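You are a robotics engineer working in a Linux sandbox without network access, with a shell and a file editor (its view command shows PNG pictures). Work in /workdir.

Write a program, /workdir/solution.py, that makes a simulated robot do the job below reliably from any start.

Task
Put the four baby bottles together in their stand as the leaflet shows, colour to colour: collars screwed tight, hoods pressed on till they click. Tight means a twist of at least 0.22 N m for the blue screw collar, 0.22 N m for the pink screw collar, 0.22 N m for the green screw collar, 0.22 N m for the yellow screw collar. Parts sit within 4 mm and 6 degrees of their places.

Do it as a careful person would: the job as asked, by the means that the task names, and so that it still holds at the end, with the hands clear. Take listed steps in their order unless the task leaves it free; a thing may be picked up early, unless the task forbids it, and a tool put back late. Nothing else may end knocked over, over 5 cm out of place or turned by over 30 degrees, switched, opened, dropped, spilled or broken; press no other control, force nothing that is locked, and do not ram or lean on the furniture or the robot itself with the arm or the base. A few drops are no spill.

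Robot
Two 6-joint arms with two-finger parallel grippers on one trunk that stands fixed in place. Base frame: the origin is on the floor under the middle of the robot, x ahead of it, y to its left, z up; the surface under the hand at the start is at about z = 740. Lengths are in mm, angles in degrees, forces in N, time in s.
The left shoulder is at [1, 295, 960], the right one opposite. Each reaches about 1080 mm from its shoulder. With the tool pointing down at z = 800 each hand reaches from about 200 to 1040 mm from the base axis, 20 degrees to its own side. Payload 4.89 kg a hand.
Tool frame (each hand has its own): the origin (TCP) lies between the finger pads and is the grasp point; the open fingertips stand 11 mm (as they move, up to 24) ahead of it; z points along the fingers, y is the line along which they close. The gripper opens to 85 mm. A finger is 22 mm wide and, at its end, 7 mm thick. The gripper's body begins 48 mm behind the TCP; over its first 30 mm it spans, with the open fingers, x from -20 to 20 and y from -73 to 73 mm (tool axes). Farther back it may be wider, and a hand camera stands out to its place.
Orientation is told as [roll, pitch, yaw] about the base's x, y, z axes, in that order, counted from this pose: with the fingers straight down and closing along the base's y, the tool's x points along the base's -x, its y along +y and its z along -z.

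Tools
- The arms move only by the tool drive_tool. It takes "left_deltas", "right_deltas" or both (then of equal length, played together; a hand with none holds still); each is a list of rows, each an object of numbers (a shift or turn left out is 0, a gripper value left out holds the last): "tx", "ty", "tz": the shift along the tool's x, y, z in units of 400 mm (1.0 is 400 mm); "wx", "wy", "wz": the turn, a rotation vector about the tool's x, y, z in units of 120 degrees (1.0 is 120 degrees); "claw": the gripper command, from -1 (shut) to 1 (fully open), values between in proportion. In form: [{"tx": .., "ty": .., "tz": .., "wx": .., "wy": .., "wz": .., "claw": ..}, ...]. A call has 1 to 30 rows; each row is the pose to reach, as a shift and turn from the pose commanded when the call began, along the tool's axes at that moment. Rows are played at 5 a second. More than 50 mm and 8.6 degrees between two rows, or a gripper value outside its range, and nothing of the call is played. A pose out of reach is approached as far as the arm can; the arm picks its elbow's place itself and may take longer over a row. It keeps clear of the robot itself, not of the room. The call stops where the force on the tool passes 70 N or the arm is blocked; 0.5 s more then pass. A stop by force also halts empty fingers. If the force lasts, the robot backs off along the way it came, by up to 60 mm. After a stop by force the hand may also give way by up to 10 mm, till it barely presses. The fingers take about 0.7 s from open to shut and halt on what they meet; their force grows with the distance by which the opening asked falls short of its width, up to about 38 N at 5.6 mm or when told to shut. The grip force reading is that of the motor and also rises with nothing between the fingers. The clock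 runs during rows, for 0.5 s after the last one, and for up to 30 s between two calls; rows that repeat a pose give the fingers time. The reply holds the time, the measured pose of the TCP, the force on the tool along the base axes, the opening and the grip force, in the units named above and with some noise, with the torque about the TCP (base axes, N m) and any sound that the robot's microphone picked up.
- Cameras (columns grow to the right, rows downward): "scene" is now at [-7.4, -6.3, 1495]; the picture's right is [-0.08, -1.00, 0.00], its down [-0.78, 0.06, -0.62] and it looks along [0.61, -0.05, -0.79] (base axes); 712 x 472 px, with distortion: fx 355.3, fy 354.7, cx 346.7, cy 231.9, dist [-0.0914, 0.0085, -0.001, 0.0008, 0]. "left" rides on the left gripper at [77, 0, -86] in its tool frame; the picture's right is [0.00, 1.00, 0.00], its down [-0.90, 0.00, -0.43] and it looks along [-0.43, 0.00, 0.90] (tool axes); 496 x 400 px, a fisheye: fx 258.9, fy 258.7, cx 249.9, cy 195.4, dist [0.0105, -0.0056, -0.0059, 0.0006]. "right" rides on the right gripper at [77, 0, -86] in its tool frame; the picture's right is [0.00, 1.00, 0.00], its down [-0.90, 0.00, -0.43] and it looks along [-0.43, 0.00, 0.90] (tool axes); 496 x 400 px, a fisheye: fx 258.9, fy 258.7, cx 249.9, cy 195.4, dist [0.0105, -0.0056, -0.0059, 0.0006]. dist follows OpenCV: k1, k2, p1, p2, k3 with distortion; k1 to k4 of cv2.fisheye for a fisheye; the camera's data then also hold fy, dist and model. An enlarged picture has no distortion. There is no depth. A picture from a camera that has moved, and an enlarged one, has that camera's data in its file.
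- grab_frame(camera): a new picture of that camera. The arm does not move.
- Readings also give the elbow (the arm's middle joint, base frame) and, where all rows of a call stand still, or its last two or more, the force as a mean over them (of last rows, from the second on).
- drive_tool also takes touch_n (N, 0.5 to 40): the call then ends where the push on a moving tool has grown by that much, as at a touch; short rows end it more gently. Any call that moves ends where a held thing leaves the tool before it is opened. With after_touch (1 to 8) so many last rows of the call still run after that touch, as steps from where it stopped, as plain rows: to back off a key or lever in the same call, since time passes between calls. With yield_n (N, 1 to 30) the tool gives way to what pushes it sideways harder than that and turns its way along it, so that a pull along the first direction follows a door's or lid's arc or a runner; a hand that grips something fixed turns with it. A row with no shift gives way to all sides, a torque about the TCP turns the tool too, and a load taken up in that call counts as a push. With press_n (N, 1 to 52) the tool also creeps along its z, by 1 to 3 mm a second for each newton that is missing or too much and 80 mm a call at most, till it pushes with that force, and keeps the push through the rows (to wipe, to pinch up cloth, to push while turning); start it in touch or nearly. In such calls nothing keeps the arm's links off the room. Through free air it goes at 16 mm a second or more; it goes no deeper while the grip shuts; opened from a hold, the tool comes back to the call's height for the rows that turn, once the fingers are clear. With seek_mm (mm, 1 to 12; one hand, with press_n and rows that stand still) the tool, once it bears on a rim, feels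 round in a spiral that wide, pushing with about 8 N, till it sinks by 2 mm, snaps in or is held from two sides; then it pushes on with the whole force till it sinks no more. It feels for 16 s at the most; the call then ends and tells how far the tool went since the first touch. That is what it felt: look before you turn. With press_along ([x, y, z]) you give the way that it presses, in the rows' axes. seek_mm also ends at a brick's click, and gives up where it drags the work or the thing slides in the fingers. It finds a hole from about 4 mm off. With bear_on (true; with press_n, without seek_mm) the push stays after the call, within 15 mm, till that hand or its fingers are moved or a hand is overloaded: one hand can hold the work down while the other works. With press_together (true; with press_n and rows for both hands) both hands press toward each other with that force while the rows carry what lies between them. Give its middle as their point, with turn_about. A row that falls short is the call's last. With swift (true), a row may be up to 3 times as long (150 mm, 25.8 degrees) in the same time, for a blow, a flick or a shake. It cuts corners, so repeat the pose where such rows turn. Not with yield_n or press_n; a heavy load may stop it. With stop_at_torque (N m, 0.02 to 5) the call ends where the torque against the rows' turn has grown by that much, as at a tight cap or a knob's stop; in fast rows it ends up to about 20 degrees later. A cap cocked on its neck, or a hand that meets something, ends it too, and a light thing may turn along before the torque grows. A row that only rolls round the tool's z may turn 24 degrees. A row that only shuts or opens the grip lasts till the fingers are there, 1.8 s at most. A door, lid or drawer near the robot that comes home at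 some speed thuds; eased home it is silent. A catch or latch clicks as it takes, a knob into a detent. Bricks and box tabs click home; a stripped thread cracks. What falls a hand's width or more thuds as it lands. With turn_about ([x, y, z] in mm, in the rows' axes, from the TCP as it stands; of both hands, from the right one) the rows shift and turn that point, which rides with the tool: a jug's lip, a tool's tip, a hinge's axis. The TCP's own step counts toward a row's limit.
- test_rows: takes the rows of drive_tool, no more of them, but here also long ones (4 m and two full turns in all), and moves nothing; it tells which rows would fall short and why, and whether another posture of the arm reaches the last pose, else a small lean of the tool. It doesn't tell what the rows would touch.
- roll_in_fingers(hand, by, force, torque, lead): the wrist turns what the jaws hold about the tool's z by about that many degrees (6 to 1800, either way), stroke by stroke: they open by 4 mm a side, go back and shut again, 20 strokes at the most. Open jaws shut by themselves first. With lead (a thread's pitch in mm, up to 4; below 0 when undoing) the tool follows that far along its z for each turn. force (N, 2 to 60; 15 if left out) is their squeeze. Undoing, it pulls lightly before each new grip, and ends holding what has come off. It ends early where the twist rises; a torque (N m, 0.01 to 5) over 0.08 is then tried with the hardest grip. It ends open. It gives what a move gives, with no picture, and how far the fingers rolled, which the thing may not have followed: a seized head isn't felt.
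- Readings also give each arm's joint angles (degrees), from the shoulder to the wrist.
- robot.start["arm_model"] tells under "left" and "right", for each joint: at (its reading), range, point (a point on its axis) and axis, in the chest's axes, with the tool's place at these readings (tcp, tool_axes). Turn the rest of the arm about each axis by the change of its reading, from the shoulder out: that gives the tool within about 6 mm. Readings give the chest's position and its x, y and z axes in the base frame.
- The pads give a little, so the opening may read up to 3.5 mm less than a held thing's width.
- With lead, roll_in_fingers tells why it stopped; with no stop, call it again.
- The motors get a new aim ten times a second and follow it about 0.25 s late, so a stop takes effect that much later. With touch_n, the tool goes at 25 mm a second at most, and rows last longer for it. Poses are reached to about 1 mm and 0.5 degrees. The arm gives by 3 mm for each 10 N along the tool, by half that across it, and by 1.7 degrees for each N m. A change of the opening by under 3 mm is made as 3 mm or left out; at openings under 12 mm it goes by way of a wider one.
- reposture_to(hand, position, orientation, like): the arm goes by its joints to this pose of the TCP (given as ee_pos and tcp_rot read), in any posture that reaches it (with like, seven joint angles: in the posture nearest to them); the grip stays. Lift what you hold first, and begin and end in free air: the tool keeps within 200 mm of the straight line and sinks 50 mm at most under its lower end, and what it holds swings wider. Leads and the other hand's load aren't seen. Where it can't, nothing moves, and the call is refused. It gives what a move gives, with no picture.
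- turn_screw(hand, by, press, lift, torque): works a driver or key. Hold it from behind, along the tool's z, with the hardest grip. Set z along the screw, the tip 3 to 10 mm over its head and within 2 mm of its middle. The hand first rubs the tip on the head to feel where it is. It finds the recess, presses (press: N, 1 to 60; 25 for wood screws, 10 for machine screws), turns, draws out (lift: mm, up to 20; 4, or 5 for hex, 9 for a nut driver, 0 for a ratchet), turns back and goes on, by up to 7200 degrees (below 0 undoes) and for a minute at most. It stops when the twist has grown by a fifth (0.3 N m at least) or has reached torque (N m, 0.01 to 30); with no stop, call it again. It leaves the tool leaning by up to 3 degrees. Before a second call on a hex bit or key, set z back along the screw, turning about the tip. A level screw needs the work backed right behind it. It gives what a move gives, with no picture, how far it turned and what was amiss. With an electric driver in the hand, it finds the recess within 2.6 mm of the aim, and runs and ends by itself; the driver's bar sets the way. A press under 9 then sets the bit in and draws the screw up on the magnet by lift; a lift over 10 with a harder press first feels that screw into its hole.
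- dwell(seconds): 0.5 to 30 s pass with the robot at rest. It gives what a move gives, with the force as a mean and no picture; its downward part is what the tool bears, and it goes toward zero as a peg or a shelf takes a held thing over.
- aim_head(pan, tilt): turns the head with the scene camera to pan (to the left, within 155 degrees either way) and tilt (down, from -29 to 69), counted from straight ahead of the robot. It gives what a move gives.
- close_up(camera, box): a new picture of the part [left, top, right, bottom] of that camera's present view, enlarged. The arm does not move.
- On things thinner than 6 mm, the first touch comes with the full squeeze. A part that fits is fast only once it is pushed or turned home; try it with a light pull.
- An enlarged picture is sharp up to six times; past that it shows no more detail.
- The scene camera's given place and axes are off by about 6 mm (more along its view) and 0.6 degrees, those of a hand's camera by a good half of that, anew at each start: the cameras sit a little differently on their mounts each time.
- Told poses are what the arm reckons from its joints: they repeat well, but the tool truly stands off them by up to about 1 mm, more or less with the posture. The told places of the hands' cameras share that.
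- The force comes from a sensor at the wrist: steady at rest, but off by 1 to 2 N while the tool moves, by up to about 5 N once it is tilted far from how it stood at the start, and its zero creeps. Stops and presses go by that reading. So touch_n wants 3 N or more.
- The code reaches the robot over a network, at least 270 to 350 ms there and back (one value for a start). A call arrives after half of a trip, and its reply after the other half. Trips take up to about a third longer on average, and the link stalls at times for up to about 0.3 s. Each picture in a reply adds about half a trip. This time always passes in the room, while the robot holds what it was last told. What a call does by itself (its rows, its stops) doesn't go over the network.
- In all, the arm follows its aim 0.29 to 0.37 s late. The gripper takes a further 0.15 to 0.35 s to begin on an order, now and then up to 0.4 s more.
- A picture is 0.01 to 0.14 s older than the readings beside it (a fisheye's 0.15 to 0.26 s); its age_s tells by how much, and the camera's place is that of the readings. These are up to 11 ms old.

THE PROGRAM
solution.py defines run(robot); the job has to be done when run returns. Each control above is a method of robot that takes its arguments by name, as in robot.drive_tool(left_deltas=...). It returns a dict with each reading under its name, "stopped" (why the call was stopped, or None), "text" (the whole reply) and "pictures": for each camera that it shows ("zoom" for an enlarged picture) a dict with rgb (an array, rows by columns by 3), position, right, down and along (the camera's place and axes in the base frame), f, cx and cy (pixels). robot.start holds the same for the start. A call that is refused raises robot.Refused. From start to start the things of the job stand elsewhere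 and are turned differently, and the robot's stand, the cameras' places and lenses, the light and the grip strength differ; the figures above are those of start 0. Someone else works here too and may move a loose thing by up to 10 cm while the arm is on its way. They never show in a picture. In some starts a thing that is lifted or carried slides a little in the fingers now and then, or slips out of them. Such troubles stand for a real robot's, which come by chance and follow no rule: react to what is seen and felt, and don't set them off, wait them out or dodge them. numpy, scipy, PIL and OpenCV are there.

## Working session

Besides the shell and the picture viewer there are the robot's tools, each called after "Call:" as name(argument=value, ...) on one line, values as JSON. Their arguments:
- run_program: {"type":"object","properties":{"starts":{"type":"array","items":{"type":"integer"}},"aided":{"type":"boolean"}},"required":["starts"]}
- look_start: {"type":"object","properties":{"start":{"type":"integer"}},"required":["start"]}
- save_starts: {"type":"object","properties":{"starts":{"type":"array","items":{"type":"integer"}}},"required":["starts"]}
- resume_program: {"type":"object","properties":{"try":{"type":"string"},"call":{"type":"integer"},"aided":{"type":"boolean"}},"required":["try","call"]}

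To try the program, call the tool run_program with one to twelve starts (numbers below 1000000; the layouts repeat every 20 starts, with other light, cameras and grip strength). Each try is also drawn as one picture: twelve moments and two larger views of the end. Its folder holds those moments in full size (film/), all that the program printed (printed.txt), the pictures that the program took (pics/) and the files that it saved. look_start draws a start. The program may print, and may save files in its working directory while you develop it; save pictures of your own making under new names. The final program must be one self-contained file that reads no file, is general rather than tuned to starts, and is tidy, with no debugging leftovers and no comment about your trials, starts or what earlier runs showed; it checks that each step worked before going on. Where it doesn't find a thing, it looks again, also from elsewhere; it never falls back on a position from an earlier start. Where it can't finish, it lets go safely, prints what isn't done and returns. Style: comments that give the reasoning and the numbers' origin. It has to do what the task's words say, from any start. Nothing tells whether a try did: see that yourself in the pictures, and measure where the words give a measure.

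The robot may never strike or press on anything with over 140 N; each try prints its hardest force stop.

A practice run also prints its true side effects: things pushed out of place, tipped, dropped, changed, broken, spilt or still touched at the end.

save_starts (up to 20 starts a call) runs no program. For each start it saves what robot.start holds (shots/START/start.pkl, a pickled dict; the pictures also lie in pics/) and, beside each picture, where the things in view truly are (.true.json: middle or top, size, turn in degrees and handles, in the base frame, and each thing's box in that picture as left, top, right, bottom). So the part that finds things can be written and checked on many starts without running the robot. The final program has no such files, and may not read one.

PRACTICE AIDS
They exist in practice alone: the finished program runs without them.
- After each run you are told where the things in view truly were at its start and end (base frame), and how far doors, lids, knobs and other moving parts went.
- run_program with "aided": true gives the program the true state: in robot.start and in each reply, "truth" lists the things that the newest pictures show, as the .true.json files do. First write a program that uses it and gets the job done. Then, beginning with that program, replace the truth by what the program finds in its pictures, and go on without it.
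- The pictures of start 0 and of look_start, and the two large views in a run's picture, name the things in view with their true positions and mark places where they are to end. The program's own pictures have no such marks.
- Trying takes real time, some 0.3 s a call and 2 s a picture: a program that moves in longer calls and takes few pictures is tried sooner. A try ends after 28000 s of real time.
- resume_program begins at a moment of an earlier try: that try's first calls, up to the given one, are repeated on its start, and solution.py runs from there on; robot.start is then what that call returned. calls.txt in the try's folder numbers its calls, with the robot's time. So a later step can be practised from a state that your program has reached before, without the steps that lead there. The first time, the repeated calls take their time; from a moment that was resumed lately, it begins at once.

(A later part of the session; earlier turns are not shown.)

```bash
cd /workdir && wc -l dev/src/*.py dev/hook.py && cat dev/build.sh && cat dev/src/a_base.py
```

```text
   171 dev/src/a_base.py
   370 dev/src/b_vision.py
   134 dev/src/c_arm.py
   279 dev/src/d_bench.py
   231 dev/src/e_rig.py
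   240 dev/src/f_plan.py
   600 dev/src/g_job.py
    96 dev/hook.py
  2121 total
#!/bin/sh
cd /workdir; cat dev/src/[a-y]_*.py > solution.py
[ "$1" = dev ] && cat dev/hook.py >> solution.py
python3 -c "import ast;ast.parse(open('solution.py').read())"; wc -l solution.py
"""Assemble four baby bottles in their stand: bottles, vents, teats, collars, hoods.

The head camera maps the table. Each hand's camera is calibrated on the stand and then
measures every part before the grasp, in the fingers and on its seat. All parts are
round, so a pose is a point and an axis. Lengths are in mm, angles in degrees.
"""
import re
from collections import Counter
from dataclasses import dataclass, replace
from itertools import product

import cv2
import numpy as np
from scipy.optimize import least_squares
from scipy.spatial.distance import cdist
from scipy.spatial.transform import Rotation

UP = np.array([0.0, 0.0, 1.0])
AHEAD = np.array([1.0, 0.0, 0.0])
HANDS = ("left", "right")
COLOURS = ("blue", "pink", "green", "yellow")  # the rings' order along the stand (leaflet)
TABLE_Z = 740.0  # from the task; the stand's measured height corrects it
MAT = 7.0        # thickness of the mat
PLATE = 10.0     # thickness of the stand's plate, on which the bottles stand
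PITCH = 78.0     # from ring to ring


def unit(v):
    return np.asarray(v, float) / (np.linalg.norm(v) + 1e-12)


def cross(a, b):
    return np.array([a[1] * b[2] - a[2] * b[1], a[2] * b[0] - a[0] * b[2], a[0] * b[1] - a[1] * b[0]])


def angle(a, b):
    return float(np.degrees(np.arccos(np.clip(unit(a) @ unit(b), -1, 1))))


def turn(vector):
    """Rotation matrix of a rotation vector given in degrees."""
    return cv2.Rodrigues(np.radians(np.asarray(vector, float)))[0]


def turn_of(matrix):
    return np.degrees(Rotation.from_matrix(matrix).as_rotvec())


def swing(a, b):
    """The shortest rotation that takes direction a to direction b."""
    pivot = cross(a, b)
    return turn((unit(pivot) if np.linalg.norm(pivot) > 1e-9 else frame(a)[:, 0]) * angle(a, b))


def frame(z, x=None):
    """Axes (as columns) with the given z, and x as near to the given one as can be."""
    z = unit(z)
    if x is None:
        x = AHEAD if abs(z[0]) < 0.9 else UP
    x = unit(x - z * (x @ z))
    return np.column_stack([x, cross(z, x), z])


def leaning(tilt, heading):
    """The direction that leans from straight up by tilt, toward the compass heading."""
    t, h = np.radians([tilt, heading])
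    return np.array([np.sin(t) * np.cos(h), np.sin(t) * np.sin(h), np.cos(t)])


SPOKES = np.array([unit(v) for v in product((-1, 0, 1), repeat=3) if any(v)])


def around(point, radius):
    """Points on a ball."""
    return point + radius * SPOKES


@dataclass
class Shape:
    """A turned part. Radii and heights were measured in enlarged side views of the parts."""
    pieces: list       # convex sections from the bottom up, each a list of (radius, height)
    marks: tuple = ()  # circles that show as edges: (radius, height, slope of the surface there)
    hole: tuple = ()   # (radius seen from above, radius seen from below) of a through hole
    rests: tuple = ()  # tilts, other than upright, at which it can lie after a fall
    sunk: float = -1   # up to this height its edges do not show when it is in the stand
    plain: float = 1   # how well its edges show, against those of the other parts

    def __post_init__(self):
        self.outline = np.array([p for piece in self.pieces for p in piece], float)
        self.radius, self.height = self.outline.max(axis=0)
        # The cylinders (radius, from, to) that enclose the pieces.
        self.drums = np.array([(max(r for r, _ in piece), piece[0][1], piece[-1][1]) for piece in self.pieces])


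SHAPES = {
    "ring": Shape([[(29, 0), (29, 22)]], marks=((29, 22, 0), (24.5, 19.3, 0)), hole=(25, 25), sunk=15),
    "bottle": Shape([[(20, 0), (24, 3.8), (24.2, 77.6), (20.8, 88)], [(17.2, 88.8), (17.4, 98.4), (16.9, 100)]],
                    marks=((14.1, 100, 0), (24.2, 71.3, 90), (24.1, 77.3, 85)), rests=(90,), sunk=30),
    "vent": Shape([[(12, 0), (13.4, 1.5), (13.4, 9)], [(16.9, 9), (16.9, 12.6)], [(9.4, 13), (9.2, 16), (7.7, 18)]],
                  marks=((3.15, 18, 0), (12, 0, 180)), rests=(65, 145, 180), sunk=8.9),
    "teat": Shape([[(16.8, 0), (16.9, 2), (16, 3)], [(13.3, 3), (12.2, 10.4), (11.1, 17.6), (4.3, 24)],
                   [(4.3, 24), (5.6, 30.4), (4.7, 34), (2.5, 36)]], marks=((11.1, 17.6, 60),), rests=(110,)),
    "collar": Shape([[(23.5, 0), (24.1, 0.8), (24.1, 11.5), (23.5, 12)], [(21, 12), (21, 19.5), (19.5, 21)]],
                    marks=((13.5, 21, 0),), hole=(13.5, 18), rests=(90, 110, 180)),
    "hood": Shape([[(24.15, 0), (24, 28.6), (15, 44.5), (12, 46)]], marks=((13.4, 45.5, 20),),
                  rests=(90, 120, 180), plain=0.8),
}
# Height of each part's bottom over the stand's plate when it is just set on its seat.
SEAT = {"bottle": 0.0, "vent": 91.0, "teat": 104.0, "collar": 95.5, "hood": 103.0}


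@dataclass(eq=False)
class Part:
    kind: str
    colour: str       # its class in the pictures: one of COLOURS, "white" or "amber"
    pos: np.ndarray   # the middle of its bottom
    axis: np.ndarray  # from its bottom to its top
    squash: tuple = (0.0, 0.0, 0.0)  # the direction in which fingers narrow it, times the share by which they do

    @property
    def shape(self):
        return SHAPES[self.kind]

    @property
    def centre(self):
        return self.at(self.shape.height / 2)

    @property
    def tilt(self):
        return angle(self.axis, UP)

    @property
    def lowest(self):
        radius, height = self.shape.outline.T
        return self.pos[2] + np.min(height * self.axis[2] - radius * np.hypot(*self.axis[:2]))

    def at(self, height):
        return self.pos + height * self.axis

    def is_near(self, other):
        """Whether both may be one thing: two things keep farther apart."""
        return np.linalg.norm(self.centre - other.centre) < 20 + 0.2 * max(self.shape.height, other.shape.height)

    def moved(self, shift, rotation=np.eye(3)):
        return replace(self, pos=shift + rotation @ self.pos, axis=rotation @ self.axis)

    def turned(self, rotation):
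        """The same part turned about its centre."""
        return self.moved(self.centre - rotation @ self.centre, rotation)

    def resting(self, xy, floor, axis):
        """The same part with this axis, its centre over xy and its lowest point on floor."""
        part = replace(self, pos=np.zeros(3), axis=axis)
        return part.moved(np.r_[xy[:2] - part.centre[:2], floor - part.lowest])

    def circles(self, outline, count=64):
        """Points on the circles (radius, height) about its axis, one circle after the other."""
        phase = np.linspace(0, 2 * np.pi, count, endpoint=False)
        spokes = np.column_stack([np.cos(phase), np.sin(phase)]) @ frame(self.axis)[:, :2].T
        spokes -= np.outer(spokes @ unit(self.squash), self.squash)
        return np.concatenate([self.at(height) + radius * spokes for radius, height in outline])

    def __str__(self):
        return f"{self.colour} {self.kind}" if self.colour in COLOURS else self.kind


def new_part(kind, colour, pos=(0, 0, 0), axis=UP):
    colour = {"vent": "white", "teat": "amber"}.get(kind, colour)
    return Part(kind, colour, np.array(pos, float), axis)
```

```bash
cd /workdir && cat dev/src/b_vision.py
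```

```text
# ---------------------------------------------------------------------------- pictures

# Each colour class is a line in the plane (ln R/G, ln B/G) of white-balanced pictures,
# read off their histogram; shade and translucence move a colour along its line.
PALETTE = {
    "mat": [(0.18, -0.12), (0.28, -0.22)],
    "wood": [(0.14, -0.26), (0.31, -0.49)],
    "white": [(-0.04, 0.04), (0.04, -0.06)],
    "amber": [(0.27, -0.67), (0.48, -1.20)],
    "yellow": [(0.08, -0.42), (0.17, -0.70), (0.20, -2.50)],
    "green": [(-0.18, -0.18), (-1.50, -0.85)],
    "blue": [(-0.22, 0.22), (-0.50, 0.45), (-1.30, 0.75)],
    "pink": [(0.28, 0.08), (1.20, 0.45)],
}
CLASS = {name: index for index, name in enumerate([*PALETTE, "dark"])}
MAT_CHROMA = np.array([0.215, -0.155])  # the mat against the stand's white plate


def palette_table():
    """Nearest class for each chroma from -2.56 to 2.56 in steps of 0.01."""
    nearness = []
    for line in PALETTE.values():
        canvas = np.ones((512, 512), np.uint8)
        cv2.polylines(canvas, [np.int32(np.round(np.array(line) * 100 + 256))], False, 0)
        nearness.append(cv2.distanceTransform(canvas, cv2.DIST_L2, cv2.DIST_MASK_PRECISE))
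    return np.argmin(nearness, axis=0).astype(np.uint8)


CLASS_OF_CHROMA = palette_table()


class Camera:
    """What has been learnt about one camera: its colour cast and its true place on its mount."""

    def __init__(self):
        self.cast = np.zeros(2)
        self.error = np.zeros(6)  # shift (mm) and turn (degrees) in the axes of its mount


class View:
    """An enlarged, hence undistorted, picture with its camera's corrected pose."""

    def __init__(self, picture, camera, mount=np.eye(3)):
        self.camera, self.mount = camera, mount
        self.raw = cv2.GaussianBlur(np.asarray(picture["rgb"], np.float32), (0, 0), 0.9) + 1
        self.size = np.array(self.raw.shape[1::-1])
        self.f, self.middle = picture["f"], np.array([picture["cx"], picture["cy"]])
        axes = np.column_stack([picture[name] for name in ("right", "down", "along")])
        self.told = np.array(picture["position"], float), Rotation.from_matrix(axes).as_matrix()
        self.hidden = np.zeros(self.raw.shape[:2], np.uint8)  # where the robot is in the way
        self.locate()
        self.classify()

    def locate(self, error=None):
        error = self.camera.error if error is None else error
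        self.eye = self.told[0] + self.mount @ error[:3]
        self.axes = turn(self.mount @ error[3:]) @ self.told[1]
        return self

    def classify(self):
        rgb = self.raw / np.float32(np.exp([self.camera.cast[0], 0, self.camera.cast[1]]))
        self.chroma = np.log(rgb[..., ::2] / rgb[..., 1:2])
        self.value = rgb.max(axis=2)
        cell = np.clip(self.chroma * 100 + 256.5, 0, 511).astype(int)
        self.label = CLASS_OF_CHROMA[cell[..., 1], cell[..., 0]]
        # Under 30 of 255 the chroma is noise; the fingers are greys darker than 70.
        self.label[self.value < np.where(self.label == CLASS["white"], 70, 30)] = CLASS["dark"]
        # Edges are sought mostly in colour, since shadows and grain are edges of brightness.
        self.tones = rgb @ np.float32([[0.17, 1.5, 0], [0.17, -1.5, -1.5], [0.17, 0, 1.5]])
        self.memo = {}

    def has(self, colour):
        """1 where the picture has this colour, else 0."""
        if colour not in self.memo:
            mask = self.label == CLASS[colour]
            if colour == "amber":  # turns yellow where its red is overexposed
                mask |= (self.label == CLASS["yellow"]) & (self.raw[..., 0] > 243)
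            self.memo[colour] = np.float32(mask)
        return self.memo[colour]

    def slopes(self, blur):
        """The steps in tone from left to right and from top to bottom, at this blur."""
        blur = round(blur * 2) / 2
        if blur not in self.memo:
            smooth = cv2.GaussianBlur(self.tones, (0, 0), blur)
            gain = 2.5 * np.hypot(blur, 1.5) / 8  # makes a sharp step read as its height
            self.memo[blur] = [cv2.Sobel(smooth, -1, k, 1 - k, scale=gain) for k in (1, 0)]
        return self.memo[blur]

    def pixel(self, points):
        local = (points - self.eye) @ self.axes
        return self.middle + self.f * local[..., :2] / np.maximum(local[..., 2:], 1.0)

    def point(self, pixels, z):
        """Where the rays through these pixels meet the level z."""
        flat = (np.asarray(pixels, float) - self.middle) / self.f
        rays = flat @ self.axes[:, :2].T + self.axes[:, 2]
        return self.eye + rays * (z - self.eye[2]) / np.minimum(rays[..., 2:], -1e-3)

    def scale(self, point):
        """Pixels per mm at this point."""
        return self.f / max((point - self.eye) @ self.axes[:, 2], 1.0)

    def sample(self, image, pixels, outside=0, mode=cv2.INTER_LINEAR):
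        grid = np.float32(pixels if pixels.ndim == 3 else pixels[None])
        found = cv2.remap(image, grid, None, mode, borderValue=outside)
        return found if pixels.ndim == 3 else found[0]

    def is_hidden(self, pixels):
        return self.sample(self.hidden, pixels, 1, cv2.INTER_NEAREST) > 0

    def paint(self, canvas, points, origin=0, value=1):
        """Fill the picture of the convex hull of these points."""
        pixels = np.clip(self.pixel(points) - origin, -4000, 4000)
        cv2.fillConvexPoly(canvas, cv2.convexHull(np.int32(pixels * 16)), value, cv2.LINE_8, 4)

    def paint_part(self, canvas, part, origin=0, grow=0.0):
        for piece in part.shape.pieces:
            self.paint(canvas, part.circles([(r + grow, z) for r, z in piece], 24), origin)


# ---------------------------------------------------------------------------- finding parts

def match(view, evidence, guess, area):
    """Slide the guessed part's silhouette over the box `area`. Returns (quality, part).

    Quality is the share of the silhouette in the part's colour, less the share that is
    plainly something else, less the share of a band around it that has the colour too.
    """
    scale = view.scale(guess.centre)
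    band = max(2, round(4 * scale))
    outline = view.pixel(guess.circles(guess.shape.outline, 16))
    low = np.floor(outline.min(axis=0)).astype(int) - 2 * band
    size = np.ceil(outline.max(axis=0)).astype(int) + 2 * band - low
    if size.max() > 1.5 * view.size.max():
        return -1.0, guess
    body = np.zeros(size[::-1], np.float32)
    view.paint_part(body, guess, low)
    near = cv2.dilate(body, np.ones((3, 3)))
    around = cv2.dilate(near, cv2.getStructuringElement(cv2.MORPH_ELLIPSE, (2 * band + 1,) * 2)) - near
    around /= around.sum()
    facing = unit(view.eye - guess.centre) @ guess.axis
    if guess.shape.hole and abs(facing) > 0.3:
        mouth = np.zeros_like(body)
        circle = (guess.shape.hole[0], guess.shape.height) if facing > 0 else (guess.shape.hole[1], 0)
        view.paint(mouth, guess.circles([circle], 24), low)
        body *= 1 - mouth
        around += 0.4 * mouth / max(mouth.sum(), 1)
    corner = np.array(area[:2]) - size // 2
    extent = tuple(int(v) for v in np.array(area[2:]) + size)
    crop = np.float32([[1, 0, -corner[0]], [0, 1, -corner[1]]])
    own, known, spill = (cv2.warpAffine(image, crop, extent, flags=cv2.INTER_NEAREST) for image in evidence)
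    body /= max(body.sum(), 1)
    in_sight = np.maximum(cv2.matchTemplate(known, body, cv2.TM_CCORR), 0.4) ** 0.55
    quality = cv2.matchTemplate(own, body, cv2.TM_CCORR) / in_sight
    _, best, _, where = cv2.minMaxLoc(quality - cv2.matchTemplate(spill, around, cv2.TM_CCORR))
    centre = view.point(view.pixel(guess.centre) + corner + where - low, guess.centre[2])
    return best, guess.moved(centre - guess.centre)


def axes_at(kind, tilts):
    """Axes with these tilts, toward all sides, as closely spaced as the kind's length calls for."""
    step = 15 if kind == "bottle" else 30
    return [leaning(tilt, heading) for tilt in tilts
            for heading in np.linspace(0, 360, max(round(360 * np.sin(np.radians(tilt)) / step), 1), endpoint=False)]


def patches(view, colour, ignore):
    """(Middle, box, evidence for match) of each patch of this colour; pixels in `ignore` count for nothing."""
    patch = (view.has(colour) > 0) & ((view.hidden | ignore) == 0)
    # Bare ground inside a silhouette refutes it; another colour may just stand in front.
    ground = (view.has("mat") + view.has("wood") > 0) & ((view.hidden | ignore) == 0)
    count, regions, boxes, middles = cv2.connectedComponentsWithStats(np.uint8(patch))
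    for index in range(1, count):
        if boxes[index, 4] > 250 * view.scale(view.point(middles[index], TABLE_Z + 25)) ** 2:  # half a vent on edge
            # A collar's bore has the collar's colour, but is far darker than its outside.
            own = patch & (view.value > 0.5 * np.median(view.value[regions == index]))
            # White that goes on into the leaflet or the stand is no vent.
            spill = view.has(colour) if colour == "white" else own
            yield middles[index], boxes[index, :4], [np.float32(m) for m in (own - 0.5 * ground, patch | ground, spill)]


def candidates(view, colour, kinds, floor, ignore, enough=0.72):
    """Each (quality, part) that could explain a patch of this colour, resting on floor(point).

    Where an upright part has the quality `enough`, fallen ones are not tried.
    """
    found = []
    for middle, box, evidence in patches(view, colour, ignore):
        spot = view.point(middle, TABLE_Z + 25)

        def tried(kind, axis):
            guess = new_part(kind, colour).resting(spot, floor(spot), axis)
            guess = guess.resting(view.point(middle, guess.centre[2]), floor(spot), axis)
            quality, part = match(view, evidence, guess, box)
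            # Parts stand upright unless they have fallen, so a tie goes to upright.
            return quality - (0 if axis is UP else 0.05 if kind == "bottle" else 0.15), part

        upright = [tried(kind, UP) for kind in kinds]
        found += upright
        for quality, part in upright:
            if best_of(upright)[0] < enough or (part.kind == "bottle" and quality > 0.3):
                found += [tried(part.kind, axis) for axis in axes_at(part.kind, part.shape.rests)]
    return found


def tumbled(view, part, ignore, may_be):
    """Each (quality, part) for this part lying anyhow, with its centre at any point where may_be(point)."""
    found = []
    for middle, box, evidence in patches(view, part.colour, ignore):
        centres = filter(may_be, (view.point(middle, TABLE_Z + up) for up in range(12, 180, 12)))
        for centre, axis in product(centres, axes_at(part.kind, range(0, 181, 18 if part.kind == "bottle" else 30))):
            guess = replace(part, pos=centre - axis * part.shape.height / 2, axis=axis)
            if guess.lowest > TABLE_Z - 6:
                found.append(match(view, evidence, guess, box))
    return found


def shortlist(options, count):
    """The best few of these (quality, part) that differ; a silhouette leaves open which way a part faces."""
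    parts = []
    for quality, part in sorted(options, key=lambda item: -item[0]):
        if len(parts) < count and quality > 0.2 and not any(
                part.is_near(other) and angle(part.axis, other.axis) < 20 for other in parts):
            parts.append(part)
    return parts


# ---------------------------------------------------------------------------- measuring parts

def edge_points(view, part):
    """Points on the part's contours: (points, outward normals in the picture, on its outline)."""
    spacing = max(2.5, 1.2 * view.scale(part.centre))
    eye_height = (view.eye - part.pos) @ part.axis
    pieces = part.shape.pieces
    loops = pieces + [[mark[:2]] for mark in part.shape.marks]
    hulls = []
    for loop in loops:
        points = part.circles(loop)
        pixels = view.pixel(points)
        order = cv2.convexHull(np.float32(pixels), returnPoints=False)[:, 0]
        sides = np.roll(pixels[order], -1, axis=0) - pixels[order]
        lengths = np.linalg.norm(sides, axis=1) + 1e-9
        hulls.append((points[order], pixels[order], sides[:, ::-1] * [1, -1] / lengths[:, None], lengths))
    result = []
    for index, (corners, _, normals, lengths) in enumerate(hulls):
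        ends = np.cumsum(lengths)
        along = np.arange(0, ends[-1], min(spacing, ends[-1] / 30))
        side = np.minimum(np.searchsorted(ends, along, side="right"), len(ends) - 1)
        share = 1 - (ends[side] - along) / lengths[side]
        points = corners[side] + share[:, None] * (np.roll(corners, -1, axis=0) - corners)[side]
        keep, outer = np.ones(len(points), bool), np.full(len(points), index < len(pieces))
        if index >= len(pieces):  # a mark shows only where its surface faces the camera
            radius, height, slope = part.shape.marks[index - len(pieces)]
            outward, _, upward = leaning(slope, 0)
            facing, sight = outward * (points - part.at(height)) / radius + upward * part.axis, view.eye - points
            keep = np.sum(facing * sight, axis=1) > 0.12 * np.linalg.norm(sight, axis=1)
        for piece, (_, pixels, walls, _) in zip(pieces, hulls):
            low, high = piece[0][1], piece[-1][1]
            if piece is not loops[index]:
                clear = (view.pixel(points) @ walls.T - np.sum(pixels * walls, axis=1)).max(axis=1) > 0
                outer &= clear
                if loops[index][-1][1] <= low < eye_height or loops[index][0][1] >= high > eye_height:
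                    keep &= clear  # that piece is in front
        result.append((points[keep], normals[side][keep], outer[keep]))
    return [np.concatenate(column) for column in zip(*result)]


def edge_strength(view, colour, pixels, normals, outer, blur):
    """How plainly (0 to 1) the picture has an edge at each pixel, square to its normal."""
    du, dv = (view.sample(slope, pixels) for slope in view.slopes(blur))
    across = np.linalg.norm(du * normals[:, :1] + dv * normals[:, 1:], axis=-1)
    along = np.linalg.norm(du * normals[:, 1:] - dv * normals[:, :1], axis=-1)
    strength = np.maximum(across - along, 0)
    # A true outline has the part's own colour within it, and not beyond. Half strength is at
    # a step of 5 in 255, about what the bare rim of a clear hood makes.
    beyond, within = (view.sample(view.has(colour), pixels + k * blur * normals) for k in (3, -7))
    return strength / (strength + 5) * (1 - 0.6 * beyond * outer) * (1 - 0.5 * (1 - within) * outer), across


def visible_edges(view, part, above):
    points, normals, outer = edge_points(view, part)
    pixels = view.pixel(points)
    seen = ~view.is_hidden(pixels) & ((points - part.pos) @ part.axis > above)
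    return points[seen], pixels[seen], normals[seen], outer[seen], seen.mean()


def align(view, part, search, above):
    """Slide the part across the view, by up to `search` mm, onto the most edges."""
    points, pixels, normals, outer, _ = visible_edges(view, part, above)
    if len(points) < 20:
        return 0.0, part
    scale = view.scale(part.centre)
    step = max(0.6 * scale, 1.0)
    steps = np.arange(-int(search * scale / step), int(search * scale / step) + 1) * step
    shifts = np.stack(np.meshgrid(steps, steps), axis=-1).reshape(-1, 1, 2)
    score = edge_strength(view, part.colour, pixels[::2] + shifts, normals[::2], outer[::2], step)[0].mean(axis=1)
    return score.max(), part.moved(view.axes[:, :2] @ shifts[score.argmax(), 0] / scale)


def fit(part, views, prior, loose, tilt, above):
    """Pull the part's edges onto the nearest ones in the views. Returns (support, part).

    Support is the mean strength of the edges found in place.
    """
    stiffness = np.diag(1 / np.square([*loose, *[np.radians(tilt)] * 3]))
    for reach in (1.6, 1.6, 1.2, 1.0, 0.8, 0.6, 0.6):
        normal = stiffness.copy()
        pull = stiffness @ np.r_[prior.centre - part.centre, cross(part.axis, prior.axis)]
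        agree = []
        for view in views:
            points, pixels, normals, outer, share = visible_edges(view, part, above)
            if len(points) < 20:
                continue
            scale = view.scale(part.centre)
            span, blur = max(reach * scale, 2.0), max(0.22 * scale, 0.8)
            steps = np.linspace(-1.2, 1.2, 25) * span
            strength, across = edge_strength(view, part.colour, pixels + steps[:, None, None] * normals,
                                             normals, outer, blur)
            crest = (across >= np.roll(across, 1, axis=0)) & (across >= np.roll(across, -1, axis=0))
            score = (strength * crest * np.exp(-(steps[:, None] / span) ** 2))[1:-1]
            best, index = score.argmax(axis=0) + 1, np.arange(len(points))
            before, peak, after = (across[best + k, index] for k in (-1, 0, 1))
            between = np.clip(0.5 * (before - after) / np.minimum(before + after - 2 * peak, -1e-6), -0.5, 0.5)
            offset, trust = steps[best] + 0.1 * span * between, (strength * crest)[best, index]
            # Pixels along the normal per mm of each point's motion, then per change of pose.
            local = np.column_stack([view.f * normals, -np.sum(normals * (pixels - view.middle), axis=1)])
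            slope = local @ view.axes.T / ((points - view.eye) @ view.axes[:, 2:])
            slope = np.hstack([slope, np.cross(points - part.centre, slope)])
            # Neighbouring points share their errors, so they count as 25 good to 0.12 mm.
            weight = trust ** 2 / (1 + (offset / (0.4 * span)) ** 2) * 25 * share / len(points)
            weight /= max(0.12 * scale, 0.3) ** 2
            normal += slope.T @ (slope * weight[:, None])
            pull += slope.T @ (offset * weight)
            agree.append(np.mean(trust * np.exp(-(offset / max(0.5 * scale, 1.2)) ** 2)))
        if not agree:
            return 0.0, part
        change = np.linalg.solve(normal, pull)
        change /= max(1, np.linalg.norm(change[3:]) / 0.12, np.linalg.norm(change[:3]) / 6)
        part = part.turned(turn(np.degrees(change[3:]))).moved(change[:3])
    return float(np.mean(agree)) / part.shape.plain, part


def measure(prior, views, loose=(8, 8, 1.5), tilt=20.0, search=5.0, above=-1.0):
    """The pose near `prior` that best explains the views' edges. Returns (support, part).

    `loose` (mm along the base axes) and `tilt` say how wrong the prior may be, `search` (mm)
    how far off its edges may be. Edges under the height `above` on the part are left out.
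    """
    def oddness(part):
        shift = np.sum(((part.centre - prior.centre) / loose) ** 2)
        return 0.01 * (shift + 2 * (angle(part.axis, prior.axis) / tilt) ** 2)

    view = views[-1]
    ray = unit(prior.centre - view.eye)
    depth = 1 / np.linalg.norm(ray / loose)
    guesses = [prior.moved(k * depth * ray) for k in ((0, -1.2, 1.2) if depth > 3 else (0,))]
    # Neighbouring guesses differ by about 2 mm at the part's ends, which fit can bridge.
    step = 130 / max(prior.shape.height / 2, 12)
    for lean in np.arange(step, min(1.8 * tilt, 3.5 * step), step):
        for heading in np.linspace(0, 360, round(5 * lean / step), endpoint=False):
            guesses.append(prior.turned(swing(prior.axis, frame(prior.axis) @ leaning(lean, heading))))
    aligned = sorted((align(view, guess, search, above) for guess in guesses),
                     key=lambda item: oddness(item[1]) - item[0])
    fits = [fit(part, views, prior, loose, tilt, above) for _, part in aligned[:4]]
    return min(fits, key=lambda item: oddness(item[1]) - item[0])


def best_of(fits):
    return max(fits, key=lambda item: item[0])
```

```bash
cd /workdir && cat dev/src/c_arm.py dev/src/d_bench.py
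```

```text
# ---------------------------------------------------------------------------- the arms

# Link lengths and joint ranges follow robot.start["arm_model"].
SIDE = {"left": 1, "right": -1}
BASE = {hand: np.array([60.0, 420.0 * side, 960.0]) for hand, side in SIDE.items()}
UPPER_ARM, FOREARM, WRIST, HAND_LENGTH, OFFSET = 425.0, 392.0, 100.0, 242.0, 134.0
DOWN = np.diag([-1.0, 1.0, -1.0])     # the tool's axes at roll, pitch and yaw zero
EYE = np.array([77.0, 0.0, -86.0])    # a hand's camera, in the tool's frame
GAZE = np.array([-0.43, 0.0, 0.903])


@dataclass(eq=False)
class Pose:
    """One pose of a tool, or many along a first axis."""
    pos: np.ndarray
    rot: np.ndarray

    def __getitem__(self, index):
        return Pose(self.pos[index], self.rot[index])

    def shifted(self, shift):
        return Pose(self.pos + shift, self.rot)

    def backed(self, distance):
        return self.shifted(-distance * self.rot[..., 2])

    def to_base(self, part):
        return part.moved(self.pos, self.rot)

    def to_tool(self, part):
        return part.moved(-self.rot.T @ self.pos, self.rot.T)


def stacked(poses):
    return Pose(np.vstack([p.pos for p in poses]), np.concatenate([p.rot.reshape(-1, 3, 3) for p in poses]))


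def fingertip(gap):
    """How far the fingertips stand ahead of the TCP: they swing on 57.5 mm links."""
    return np.sqrt(57.5 ** 2 - (gap / 2 - 5.5) ** 2) - 33


class Posture:
    """The elbow-up postures of one arm for many poses of its tool."""

    def __init__(self, hand, poses):
        side, self.base, self.poses = SIDE[hand], BASE[hand], poses
        along = poses.rot[..., 2]
        self.wrist = poses.pos - HAND_LENGTH * along
        out = self.wrist - self.base
        span = np.maximum(np.hypot(out[:, 0], out[:, 1]), OFFSET + 1)
        heading = np.arctan2(out[:, 1], out[:, 0]) + side * np.arcsin(OFFSET / span)
        forward = np.column_stack([np.cos(heading), np.sin(heading), 0 * heading])
        self.inward = side * np.cross(forward, UP)
        self.hinge = side * np.cross(self.inward, along)
        upright = np.linalg.norm(self.hinge, axis=1)
        self.hinge /= upright[:, None] + 1e-9
        out = out - WRIST * self.hinge
        far = np.sum(out * forward, axis=1)
        reach = np.hypot(far, out[:, 2])
        bend = np.arccos(np.clip((reach ** 2 - UPPER_ARM ** 2 - FOREARM ** 2) / (2 * UPPER_ARM * FOREARM), -1, 1))
        lean = np.arctan2(far, out[:, 2]) - np.arctan2(FOREARM * np.sin(bend), UPPER_ARM + FOREARM * np.cos(bend))
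        self.elbow = self.base + UPPER_ARM * (np.sin(lean)[:, None] * forward + np.cos(lean)[:, None] * UP)
        pitch = np.degrees(lean + bend + np.arctan2(self.hinge[:, 2], np.sum(self.hinge * forward, axis=1)))
        # The last joint's angle: from the wrist's hinge to the tool's -x, about the tool's z.
        self.roll = np.degrees(np.arctan2(np.sum(self.hinge * poses.rot[..., 1], axis=1),
                                          -np.sum(self.hinge * poses.rot[..., 0], axis=1)))
        # What is left to the nearest limit, in degrees or, for the reach, in steps of 3 mm.
        self.spare = np.min([(UPPER_ARM + FOREARM - 6 - reach) / 3, 158 - np.degrees(bend), pitch + 55,
                             250 - pitch, np.degrees(np.arcsin(np.minimum(upright, 1))) - 25,
                             168 - np.abs(self.roll), 100 - np.abs(np.degrees(heading)), (span - 230) / 3], axis=0)

    def links(self):
        """The arm down to the wrist as balls: (centres, radii)."""
        hub = self.wrist - WRIST * self.hinge
        shoulder = self.base + 0 * hub
        bars = [(shoulder + 138 * self.inward, self.elbow + 138 * self.inward, 58, 9),
                (self.elbow + 145 * self.inward, self.elbow, 62, 3),
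                (self.elbow, hub - 127 * self.inward, 44, 9),
                (hub - 150 * self.inward, hub, 46, 5),
                (hub - 20 * self.hinge, self.wrist, 44, 4),
                (self.wrist - 20 * self.poses.rot[..., 2], self.poses.backed(105).pos, 42, 6)]
        return (np.concatenate([np.linspace(a, b, count, axis=1) for a, b, _, count in bars], axis=1),
                np.concatenate([[radius] * count for _, _, radius, count in bars]))


def hand_balls(gap):
    """Fingers, palm and camera as rows of (x, y, z, radius) in the tool's frame."""
    inner, tip = gap / 2, fingertip(gap)
    finger = [(x, inner + 3.5, tip - back, 3.5) for x in (-8, 0, 8) for back in (3, 9)]
    finger += [(x, inner + 6.5, tip - back, 7) for x in (-5, 5) for back in (13, 23, 33)]
    finger += [(x, inner + out, tip - back, 9) for x in (-9, 9) for out, back in ((14, 41), (25, 52))]
    finger += [(x, 0.5 * inner + 39, z, 12) for x in (-8, 8) for z in (-55, -70, -85)] + [(0, 28, -68, 21)]
    rest = [(0, 0, -68, 21), (83, 0, -101, 26), (52, 0, -110, 17), (-38, 0, -95, 20), (-38, 0, -116, 20)]
    return np.vstack([finger, np.multiply(finger, [1, -1, 1, 1]), rest])


def part_balls(part):
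    """A part's skin as rows of (x, y, z, radius)."""
    shape = part.shape
    heights = np.linspace(0, shape.height, int(shape.height / 12) + 2)
    points = part.circles([*zip(np.interp(heights, *shape.outline.T[::-1]), heights), *shape.drums[:, [0, 1]]], 10)
    return np.column_stack([points, np.zeros(len(points))])


def body_balls(posture, gap, held=None):
    """Arm, hand and held part (in the tool's frame) as balls: (centres, radii)."""
    local = hand_balls(gap) if held is None else np.vstack([hand_balls(gap), part_balls(held)])
    centres, radii = posture.links()
    placed = posture.poses.pos[:, None] + local[:, :3] @ posture.poses.rot.transpose(0, 2, 1)
    return np.concatenate([centres, placed], axis=1), np.r_[radii, local[:, 3]]


def line(start, end, step=25.0):
    """Poses along the straight way from start to end."""
    swivel = turn_of(start.rot.T @ end.rot)
    count = int(max(np.linalg.norm(end.pos - start.pos) / step, np.linalg.norm(swivel) / 3.6) + 1)
    shares = np.arange(1, count + 1)[:, None] / count
    return Pose(start.pos + shares * (end.pos - start.pos),
                start.rot @ Rotation.from_rotvec(np.radians(shares * swivel)).as_matrix())


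def sweep(hand, start, end):
    """Like line, but the tool turns the way round that keeps its last joint in range."""
    rolls = Posture(hand, stacked([start, end])).roll
    swivel = turn_of(swing(start.rot[:, 2], end.rot[:, 2]))
    count = int(max(np.linalg.norm(end.pos - start.pos) / 21, np.hypot(np.ptp(rolls), np.linalg.norm(swivel)) / 2.4) + 1)
    shares = np.arange(1, count + 1)[:, None] / count
    poses = Pose(start.pos + shares * (end.pos - start.pos),
                 Rotation.from_rotvec(np.radians(shares * swivel)).as_matrix() @ start.rot)
    lacking = rolls[0] + shares * (rolls[1] - rolls[0]) - Posture(hand, poses).roll[:, None]
    return Pose(poses.pos, poses.rot @ Rotation.from_rotvec(np.radians(lacking * UP)).as_matrix())


# ---------------------------------------------------------------------------- the table

CELL = 4.0  # of the maps seen from above
GRID = np.stack(np.meshgrid(np.arange(100, 1500, CELL), np.arange(-1100, 1100, CELL), indexing="ij"), axis=-1)
MAT_HALF, PLATE_HALF = (180.0, 410.0), (158.0, 44.0)
# The leaflet is an A3 board that leans back by 29 degrees, so its top is 144 behind its foot.
LEAFLET_WIDTH, LEAFLET_BACK, LEAFLET_HEIGHT = 420.0, 144.0, 260.0


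class Mishap(Exception):
    """Something is not as expected; look afresh and try again."""


class NotDone(Exception):
    """The job cannot be finished."""


class Patch:
    """A rectangle on the level; heading is that of its first axis."""

    def __init__(self, centre, heading, half):
        self.centre, self.heading, self.half = np.array(centre[:2], float), heading, np.array(half, float)
        self.axes = turn(heading * UP)[:2, :2]

    def local(self, points):
        return (points[..., :2] - self.centre) @ self.axes

    def place(self, along, across, z):
        return np.r_[self.centre + self.axes @ [along, across], z]

    def beyond(self, points):
        """How far the points lie outside; negative inside."""
        return (np.abs(self.local(points)) - self.half).max(axis=-1)

    def corners(self, z, grow=0.0):
        return np.array([self.place(*((self.half + grow) * sign), z) for sign in product((-1, 1), repeat=2)])


def from_above(view, mask, z):
    """Map of a mask, for things at the level z."""
    pixels = view.pixel(np.dstack([GRID, np.full(GRID.shape[:2], z)]))
    return view.sample(np.float32(mask) * (view.hidden == 0), pixels)


def largest(mask, gaps, thin):
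    """The largest region of a map, with gaps closed and thin parts cut off (sizes in mm)."""
    mask = np.uint8(mask)
    for operation, size in ((cv2.MORPH_CLOSE, gaps), (cv2.MORPH_OPEN, thin)):
        mask = cv2.morphologyEx(mask, operation, np.ones((2 * round(size / CELL / 2) + 1,) * 2))
    count, regions, boxes, _ = cv2.connectedComponentsWithStats(mask)
    if count < 2:
        raise Mishap("the table or the leaflet is not in view")
    return regions == 1 + np.argmax(boxes[1:, 4])


def guess_cast(view):
    """The colour cast that puts most pixels on mat, wood and white at once."""
    chroma = view.chroma[(view.value > 50) & (view.hidden == 0)] + view.camera.cast
    counts = np.histogram2d(*chroma.T, bins=200, range=[[-1, 1], [-1, 1]])[0]
    counts = cv2.GaussianBlur(counts, (0, 0), 3)
    anchors = [np.round(np.mean(PALETTE[name], axis=0) * 100).astype(int) + 70 for name in ("mat", "wood", "white")]
    score = np.prod([counts[a:a + 61, b:b + 61] for a, b in anchors], axis=0)
    return (np.array(np.unravel_index(score.argmax(), score.shape)) - 30) / 100


class Bench:
    """All that is known of the table and the things on it."""

    def __init__(self):
        self.table = self.mat = self.leaflet = self.plate = None
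        self.loose = []
        self.stacks = {}  # for each colour its ring and the parts that sit in it so far

    def map_table(self, view):
        """Find the mat, the table and the leaflet in a picture of the whole table."""
        # Things on the mat may cut its picture to pieces, so it is first sought as a whole.
        mat = cv2.morphologyEx(from_above(view, view.has("mat"), TABLE_Z + MAT).round(), cv2.MORPH_OPEN, np.ones((7, 7)))
        cover = cv2.blur(mat, tuple(int(2 * half / CELL) for half in MAT_HALF[::-1]), borderType=cv2.BORDER_CONSTANT)
        if cover.max() < 0.4:
            raise Mishap("the mat is not in view")
        rough = Patch(GRID[cover > 0.98 * cover.max()].mean(axis=0), 0, MAT_HALF)
        centre, size, heading = cv2.minAreaRect(np.float32(GRID[(mat > 0) & (rough.beyond(GRID) < 25)]))
        heading = (heading + 45) % 90 - 45
        self.mat = Patch(centre, heading, (min(size) / 2 + CELL / 2, max(size) / 2 + CELL / 2))
        local = self.mat.local(GRID)
        wood = from_above(view, view.has("wood"), TABLE_Z) > 0.5
        top = largest((wood | (self.mat.beyond(GRID) < 0)) & (local[..., 0] > -self.mat.half[0] - 60), 12, 30)
        # Things hide bits of the table's edges, so each is taken where most rows end. The
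        # mat lies in the middle of its width, and the right edge is the clear one.
        ahead, across = (np.ma.array(local[..., axis], mask=~top) for axis in (0, 1))
        near = np.percentile(ahead.min(axis=0).compressed(), 25)
        far = np.percentile(ahead.max(axis=0).compressed(), 75)
        right = np.percentile(across.min(axis=1).compressed(), 25)
        self.table = Patch(self.mat.place((near + far) / 2, 0, 0), heading, ((far - near) / 2, -right))
        self.find_leaflet(view)

    def find_leaflet(self, view):
        """Fit the board's foot and lower sides to the big white patch behind the mat."""
        white = from_above(view, view.has("white"), TABLE_Z) > 0.5
        board = largest(white & (self.table.beyond(GRID) < -20) & (self.mat.beyond(GRID) > -10), 28, 80)
        # Things in front of it notch its foot, so the foot is no farther than its nearest bits.
        foot = np.array([np.percentile(GRID[board][:, 0], 2), GRID[board][:, 1].mean()])
        shifts = np.array(list(product(np.arange(-45, 46, 3), np.arange(-60, 61, 3), [0])))[:, None]
        slope = unit([LEAFLET_BACK, 0, LEAFLET_HEIGHT])

        def border(inset):
            half = LEAFLET_WIDTH / 2 - inset
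            return np.array([inset * slope + [0, y, 0] for y in np.linspace(-200, 200, 40)]
                            + [up * slope + [0, y, 0] for y in (-half, half) for up in range(10, 130, 8)])

        best = -2.0, None
        for heading in range(-15, 16):
            rotation = turn(heading * UP)
            inside, outside = (view.sample(view.has("white"), view.pixel(
                np.r_[foot, TABLE_Z] + shifts + border(inset) @ rotation.T)).mean(axis=1) for inset in (4, -4))
            score = inside - outside
            if score.max() > best[0]:
                centre = foot + (shifts[score.argmax(), 0] + rotation[:, 0] * LEAFLET_BACK / 2)[:2]
                best = score.max(), Patch(centre, heading, (LEAFLET_BACK / 2, LEAFLET_WIDTH / 2))
        self.leaflet = best[1]

    def balance(self, view):
        """Take the camera's colour cast from the mat."""
        on_mat = GRID[self.mat.beyond(GRID) < -15]
        pixels = view.pixel(np.column_stack([on_mat, np.full(len(on_mat), TABLE_Z + MAT)]))
        pixels = pixels[~view.is_hidden(pixels) & (view.sample(view.value, pixels) > 35)]
        if len(pixels) > 200:
            view.camera.cast += np.median(view.sample(view.chroma, pixels), axis=0) - MAT_CHROMA
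            view.classify()

    def find_stand(self, view):
        """Find the white plate with its four rings, empty or full."""
        floor = TABLE_Z + MAT + PLATE
        plain = from_above(view, view.has("white") - view.has("mat") - view.has("wood"), floor - 3)
        offsets = CELL * np.moveaxis(np.mgrid[-45:46, -45:46], 0, -1)
        spoke = np.linalg.norm(offsets, axis=-1)

        def contrast(image, inner, outer):
            return cv2.filter2D(image, -1, np.float32(inner / inner.sum() - outer / outer.sum()))

        rings = [contrast(from_above(view, view.has(colour), floor + 20), abs(spoke - 26) < 4, abs(spoke - 39) < 4)
                 for colour in COLOURS]
        best, on_table = (0.0, None), self.table.beyond(GRID) < 0
        for heading in range(0, 180, 2):
            # The plate's border tells where it is, the rings' colours which way round.
            beyond = Patch((0, 0), heading, PLATE_HALF).beyond(offsets)
            border = contrast(plain, abs(beyond + 5) < 5, abs(beyond - 5) < 5)
            for way in (heading, heading + 180):
                step = leaning(90, way)[:2] * PITCH / CELL
                score = on_table * (border + 0.2 * sum(
                    np.roll(ring, np.round((1.5 - k) * step).astype(int), (0, 1)) for k, ring in enumerate(rings)))
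                if score.max() > best[0]:
                    best = score.max(), Patch(GRID.reshape(-1, 2)[score.argmax()], way, PLATE_HALF)
        if best[0] < 0.8:  # of 2.8
            raise Mishap("the stand is not in view")
        self.set_stand(best[1])
        return best[0]

    def set_stand(self, plate):
        """Put the stand there, with all that sits in it."""
        self.plate = plate
        for index, colour in enumerate(COLOURS):
            ring = new_part("ring", colour, plate.place((index - 1.5) * PITCH, 0, TABLE_Z + MAT + PLATE))
            stack = self.stacks.get(colour, [ring])
            self.stacks[colour] = [part.moved(ring.pos - stack[0].pos) for part in stack]

    def floor(self, point):
        """The height on which a thing at this place rests."""
        if self.plate.beyond(point) < 0:
            return TABLE_Z + MAT + PLATE
        return TABLE_Z + (MAT if self.mat.beyond(point) < 0 else 0)

    @property
    def seated(self):
        return [part for stack in self.stacks.values() for part in stack]

    def wanted(self, colour):
        """The kinds of the parts in this colour class that are not in the stand yet."""
        kinds = {"white": ["vent"] * 4, "amber": ["teat"] * 4}.get(colour, ["bottle", "collar", "hood"])
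        return list((Counter(kinds) - Counter(part.kind for part in self.seated if part.colour == colour)).elements())

    def fixtures(self, view, colour):
        """Where the picture shows things, other than loose parts, that may have this colour."""
        mask = np.ones_like(view.hidden)
        view.paint(mask, self.table.corners(TABLE_Z, -4), value=0)
        board = self.leaflet.corners(TABLE_Z, 5)
        board[2:, 2] += LEAFLET_HEIGHT + 10
        view.paint(mask, board)
        if colour == "white":
            view.paint(mask, np.vstack([self.plate.corners(TABLE_Z + MAT + k * PLATE, 4) for k in (0, 1)]))
        for part in self.seated:
            view.paint_part(mask, part, grow=3)
        return mask

    def update(self, view):
        """Bring the list of loose parts into line with this picture."""
        covered = np.zeros_like(view.hidden)  # by the parts found so far
        plain = view.has("mat") + view.has("wood") + view.has("white") > 0
        # The rims of clear parts look white or amber, so those classes come last.
        for colour in (*COLOURS, "amber", "white"):
            ignore = self.fixtures(view, colour) | (0 if colour in COLOURS else covered)
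            blind = view.hidden | ignore | ~(plain | (view.has(colour) > 0))
            known = [part for part in self.loose if part.colour == colour]
            in_sight = [part for part in known if view.sample(
                blind, view.pixel(part.circles(part.shape.outline, 12)), 1, cv2.INTER_NEAREST).mean() < 0.25]
            wanted, found = self.wanted(colour), []

            def merit(option):
                """A large part explains more; one that is known to lie elsewhere is unlikely."""
                quality, part = option
                if any(old.kind == part.kind and old.is_near(part) for old in known):
                    quality += 0.15
                elif sum(old.kind == part.kind and old not in in_sight for old in known) >= wanted.count(part.kind):
                    quality -= 0.2
                return (quality - 0.38) * (part.shape.height + 40)

            while options := candidates(view, colour, set(wanted), self.floor, ignore):
                best = max(options, key=merit)
                if merit(best) < 0:
                    break
                found.append(best[1])
                wanted.remove(best[1].kind)
                for mask in (ignore, covered):
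                    view.paint_part(mask, best[1], grow=2)
            gone = in_sight + [old for old in known if any(old.is_near(new) for new in found)]
            self.loose = [part for part in self.loose if part not in gone] + found

    def hide_blockers(self, view, part):
        """Mark in the view the other things that stand between the camera and the part."""
        rays = np.linspace(view.eye, part.circles(part.shape.outline, 8), 40)
        for other in self.loose + self.seated:
            if np.linalg.norm((other.centre - part.centre)[:2]) > 25 and distance_to(other, rays, 0).min() < 1:
                view.paint_part(view.hidden, other, grow=1.5)

    def clearance(self, centres, radii, skip=()):
        """For each pose, how far its balls stay from (the floor, all else)."""
        z = centres[..., 2]
        # The mat's edge is known to a few mm only, and a guarded move can feel it.
        floor = TABLE_Z + MAT * (self.mat.beyond(centres) < -8)
        beside = np.maximum(self.table.beyond(centres) - 40, 0)
        # Walls rise at the table's far and right edges. The beam that carries the arms
        # reaches to x = 135 and z = 810; the head's mast stands on it.
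        walls = np.min(self.table.half - self.table.local(centres) * [1, -1], axis=-1)
        trunk = np.minimum(np.maximum(centres[..., 0] - 135, z - 810), np.linalg.norm(centres[..., :2], axis=-1) - 35)
        back, side = np.moveaxis(self.leaflet.local(centres), -1, 0)
        face = (z - TABLE_Z) * LEAFLET_BACK - (back + LEAFLET_BACK / 2) * LEAFLET_HEIGHT
        leaflet = np.max([face / np.hypot(LEAFLET_BACK, LEAFLET_HEIGHT), np.abs(side) - self.leaflet.half[1],
                          z - TABLE_Z - LEAFLET_HEIGHT, back - LEAFLET_BACK], axis=0) - 5
        plate = np.maximum(self.plate.beyond(centres), z - TABLE_Z - MAT - PLATE)
        ground = np.minimum(np.maximum(z - floor, beside), plate) - radii
        room = (np.min([walls, trunk, leaflet], axis=0) - radii).min(axis=1)
        for part in self.loose + self.seated:
            if part not in skip:
                room = np.minimum(room, distance_to(part, centres, radii))
        return ground.min(axis=1), room


def distance_to(part, centres, radii):
    """For each pose, how far its balls stay from the part; at most 60 is told."""
    out = centres - part.pos
    height = out @ part.axis
    square = np.einsum("ijk,ijk->ij", out, out)
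    near = square < (part.shape.height + part.shape.radius + 60 + radii) ** 2
    height, spoke = height[near], np.sqrt(np.maximum(square[near] - height[near] ** 2, 0))
    gaps = np.full(near.shape, np.inf)
    for radius, low, high in part.shape.drums:
        side, end = spoke - radius, np.maximum(low - height, height - high)
        gap = np.hypot(np.maximum(side, 0), np.maximum(end, 0)) + np.minimum(np.maximum(side, end), 0)
        gaps[near] = np.minimum(gaps[near], gap)
    return np.minimum((gaps - radii).min(axis=1), 60)


def hide_balls(view, centres, radii):
    """Mark where these balls of the robot cover the picture."""
    for centre, radius in zip(centres, radii):
        if (centre - view.eye) @ view.axes[:, 2] > radius + 5:
            view.paint(view.hidden, around(centre, 1.06 * radius))
```

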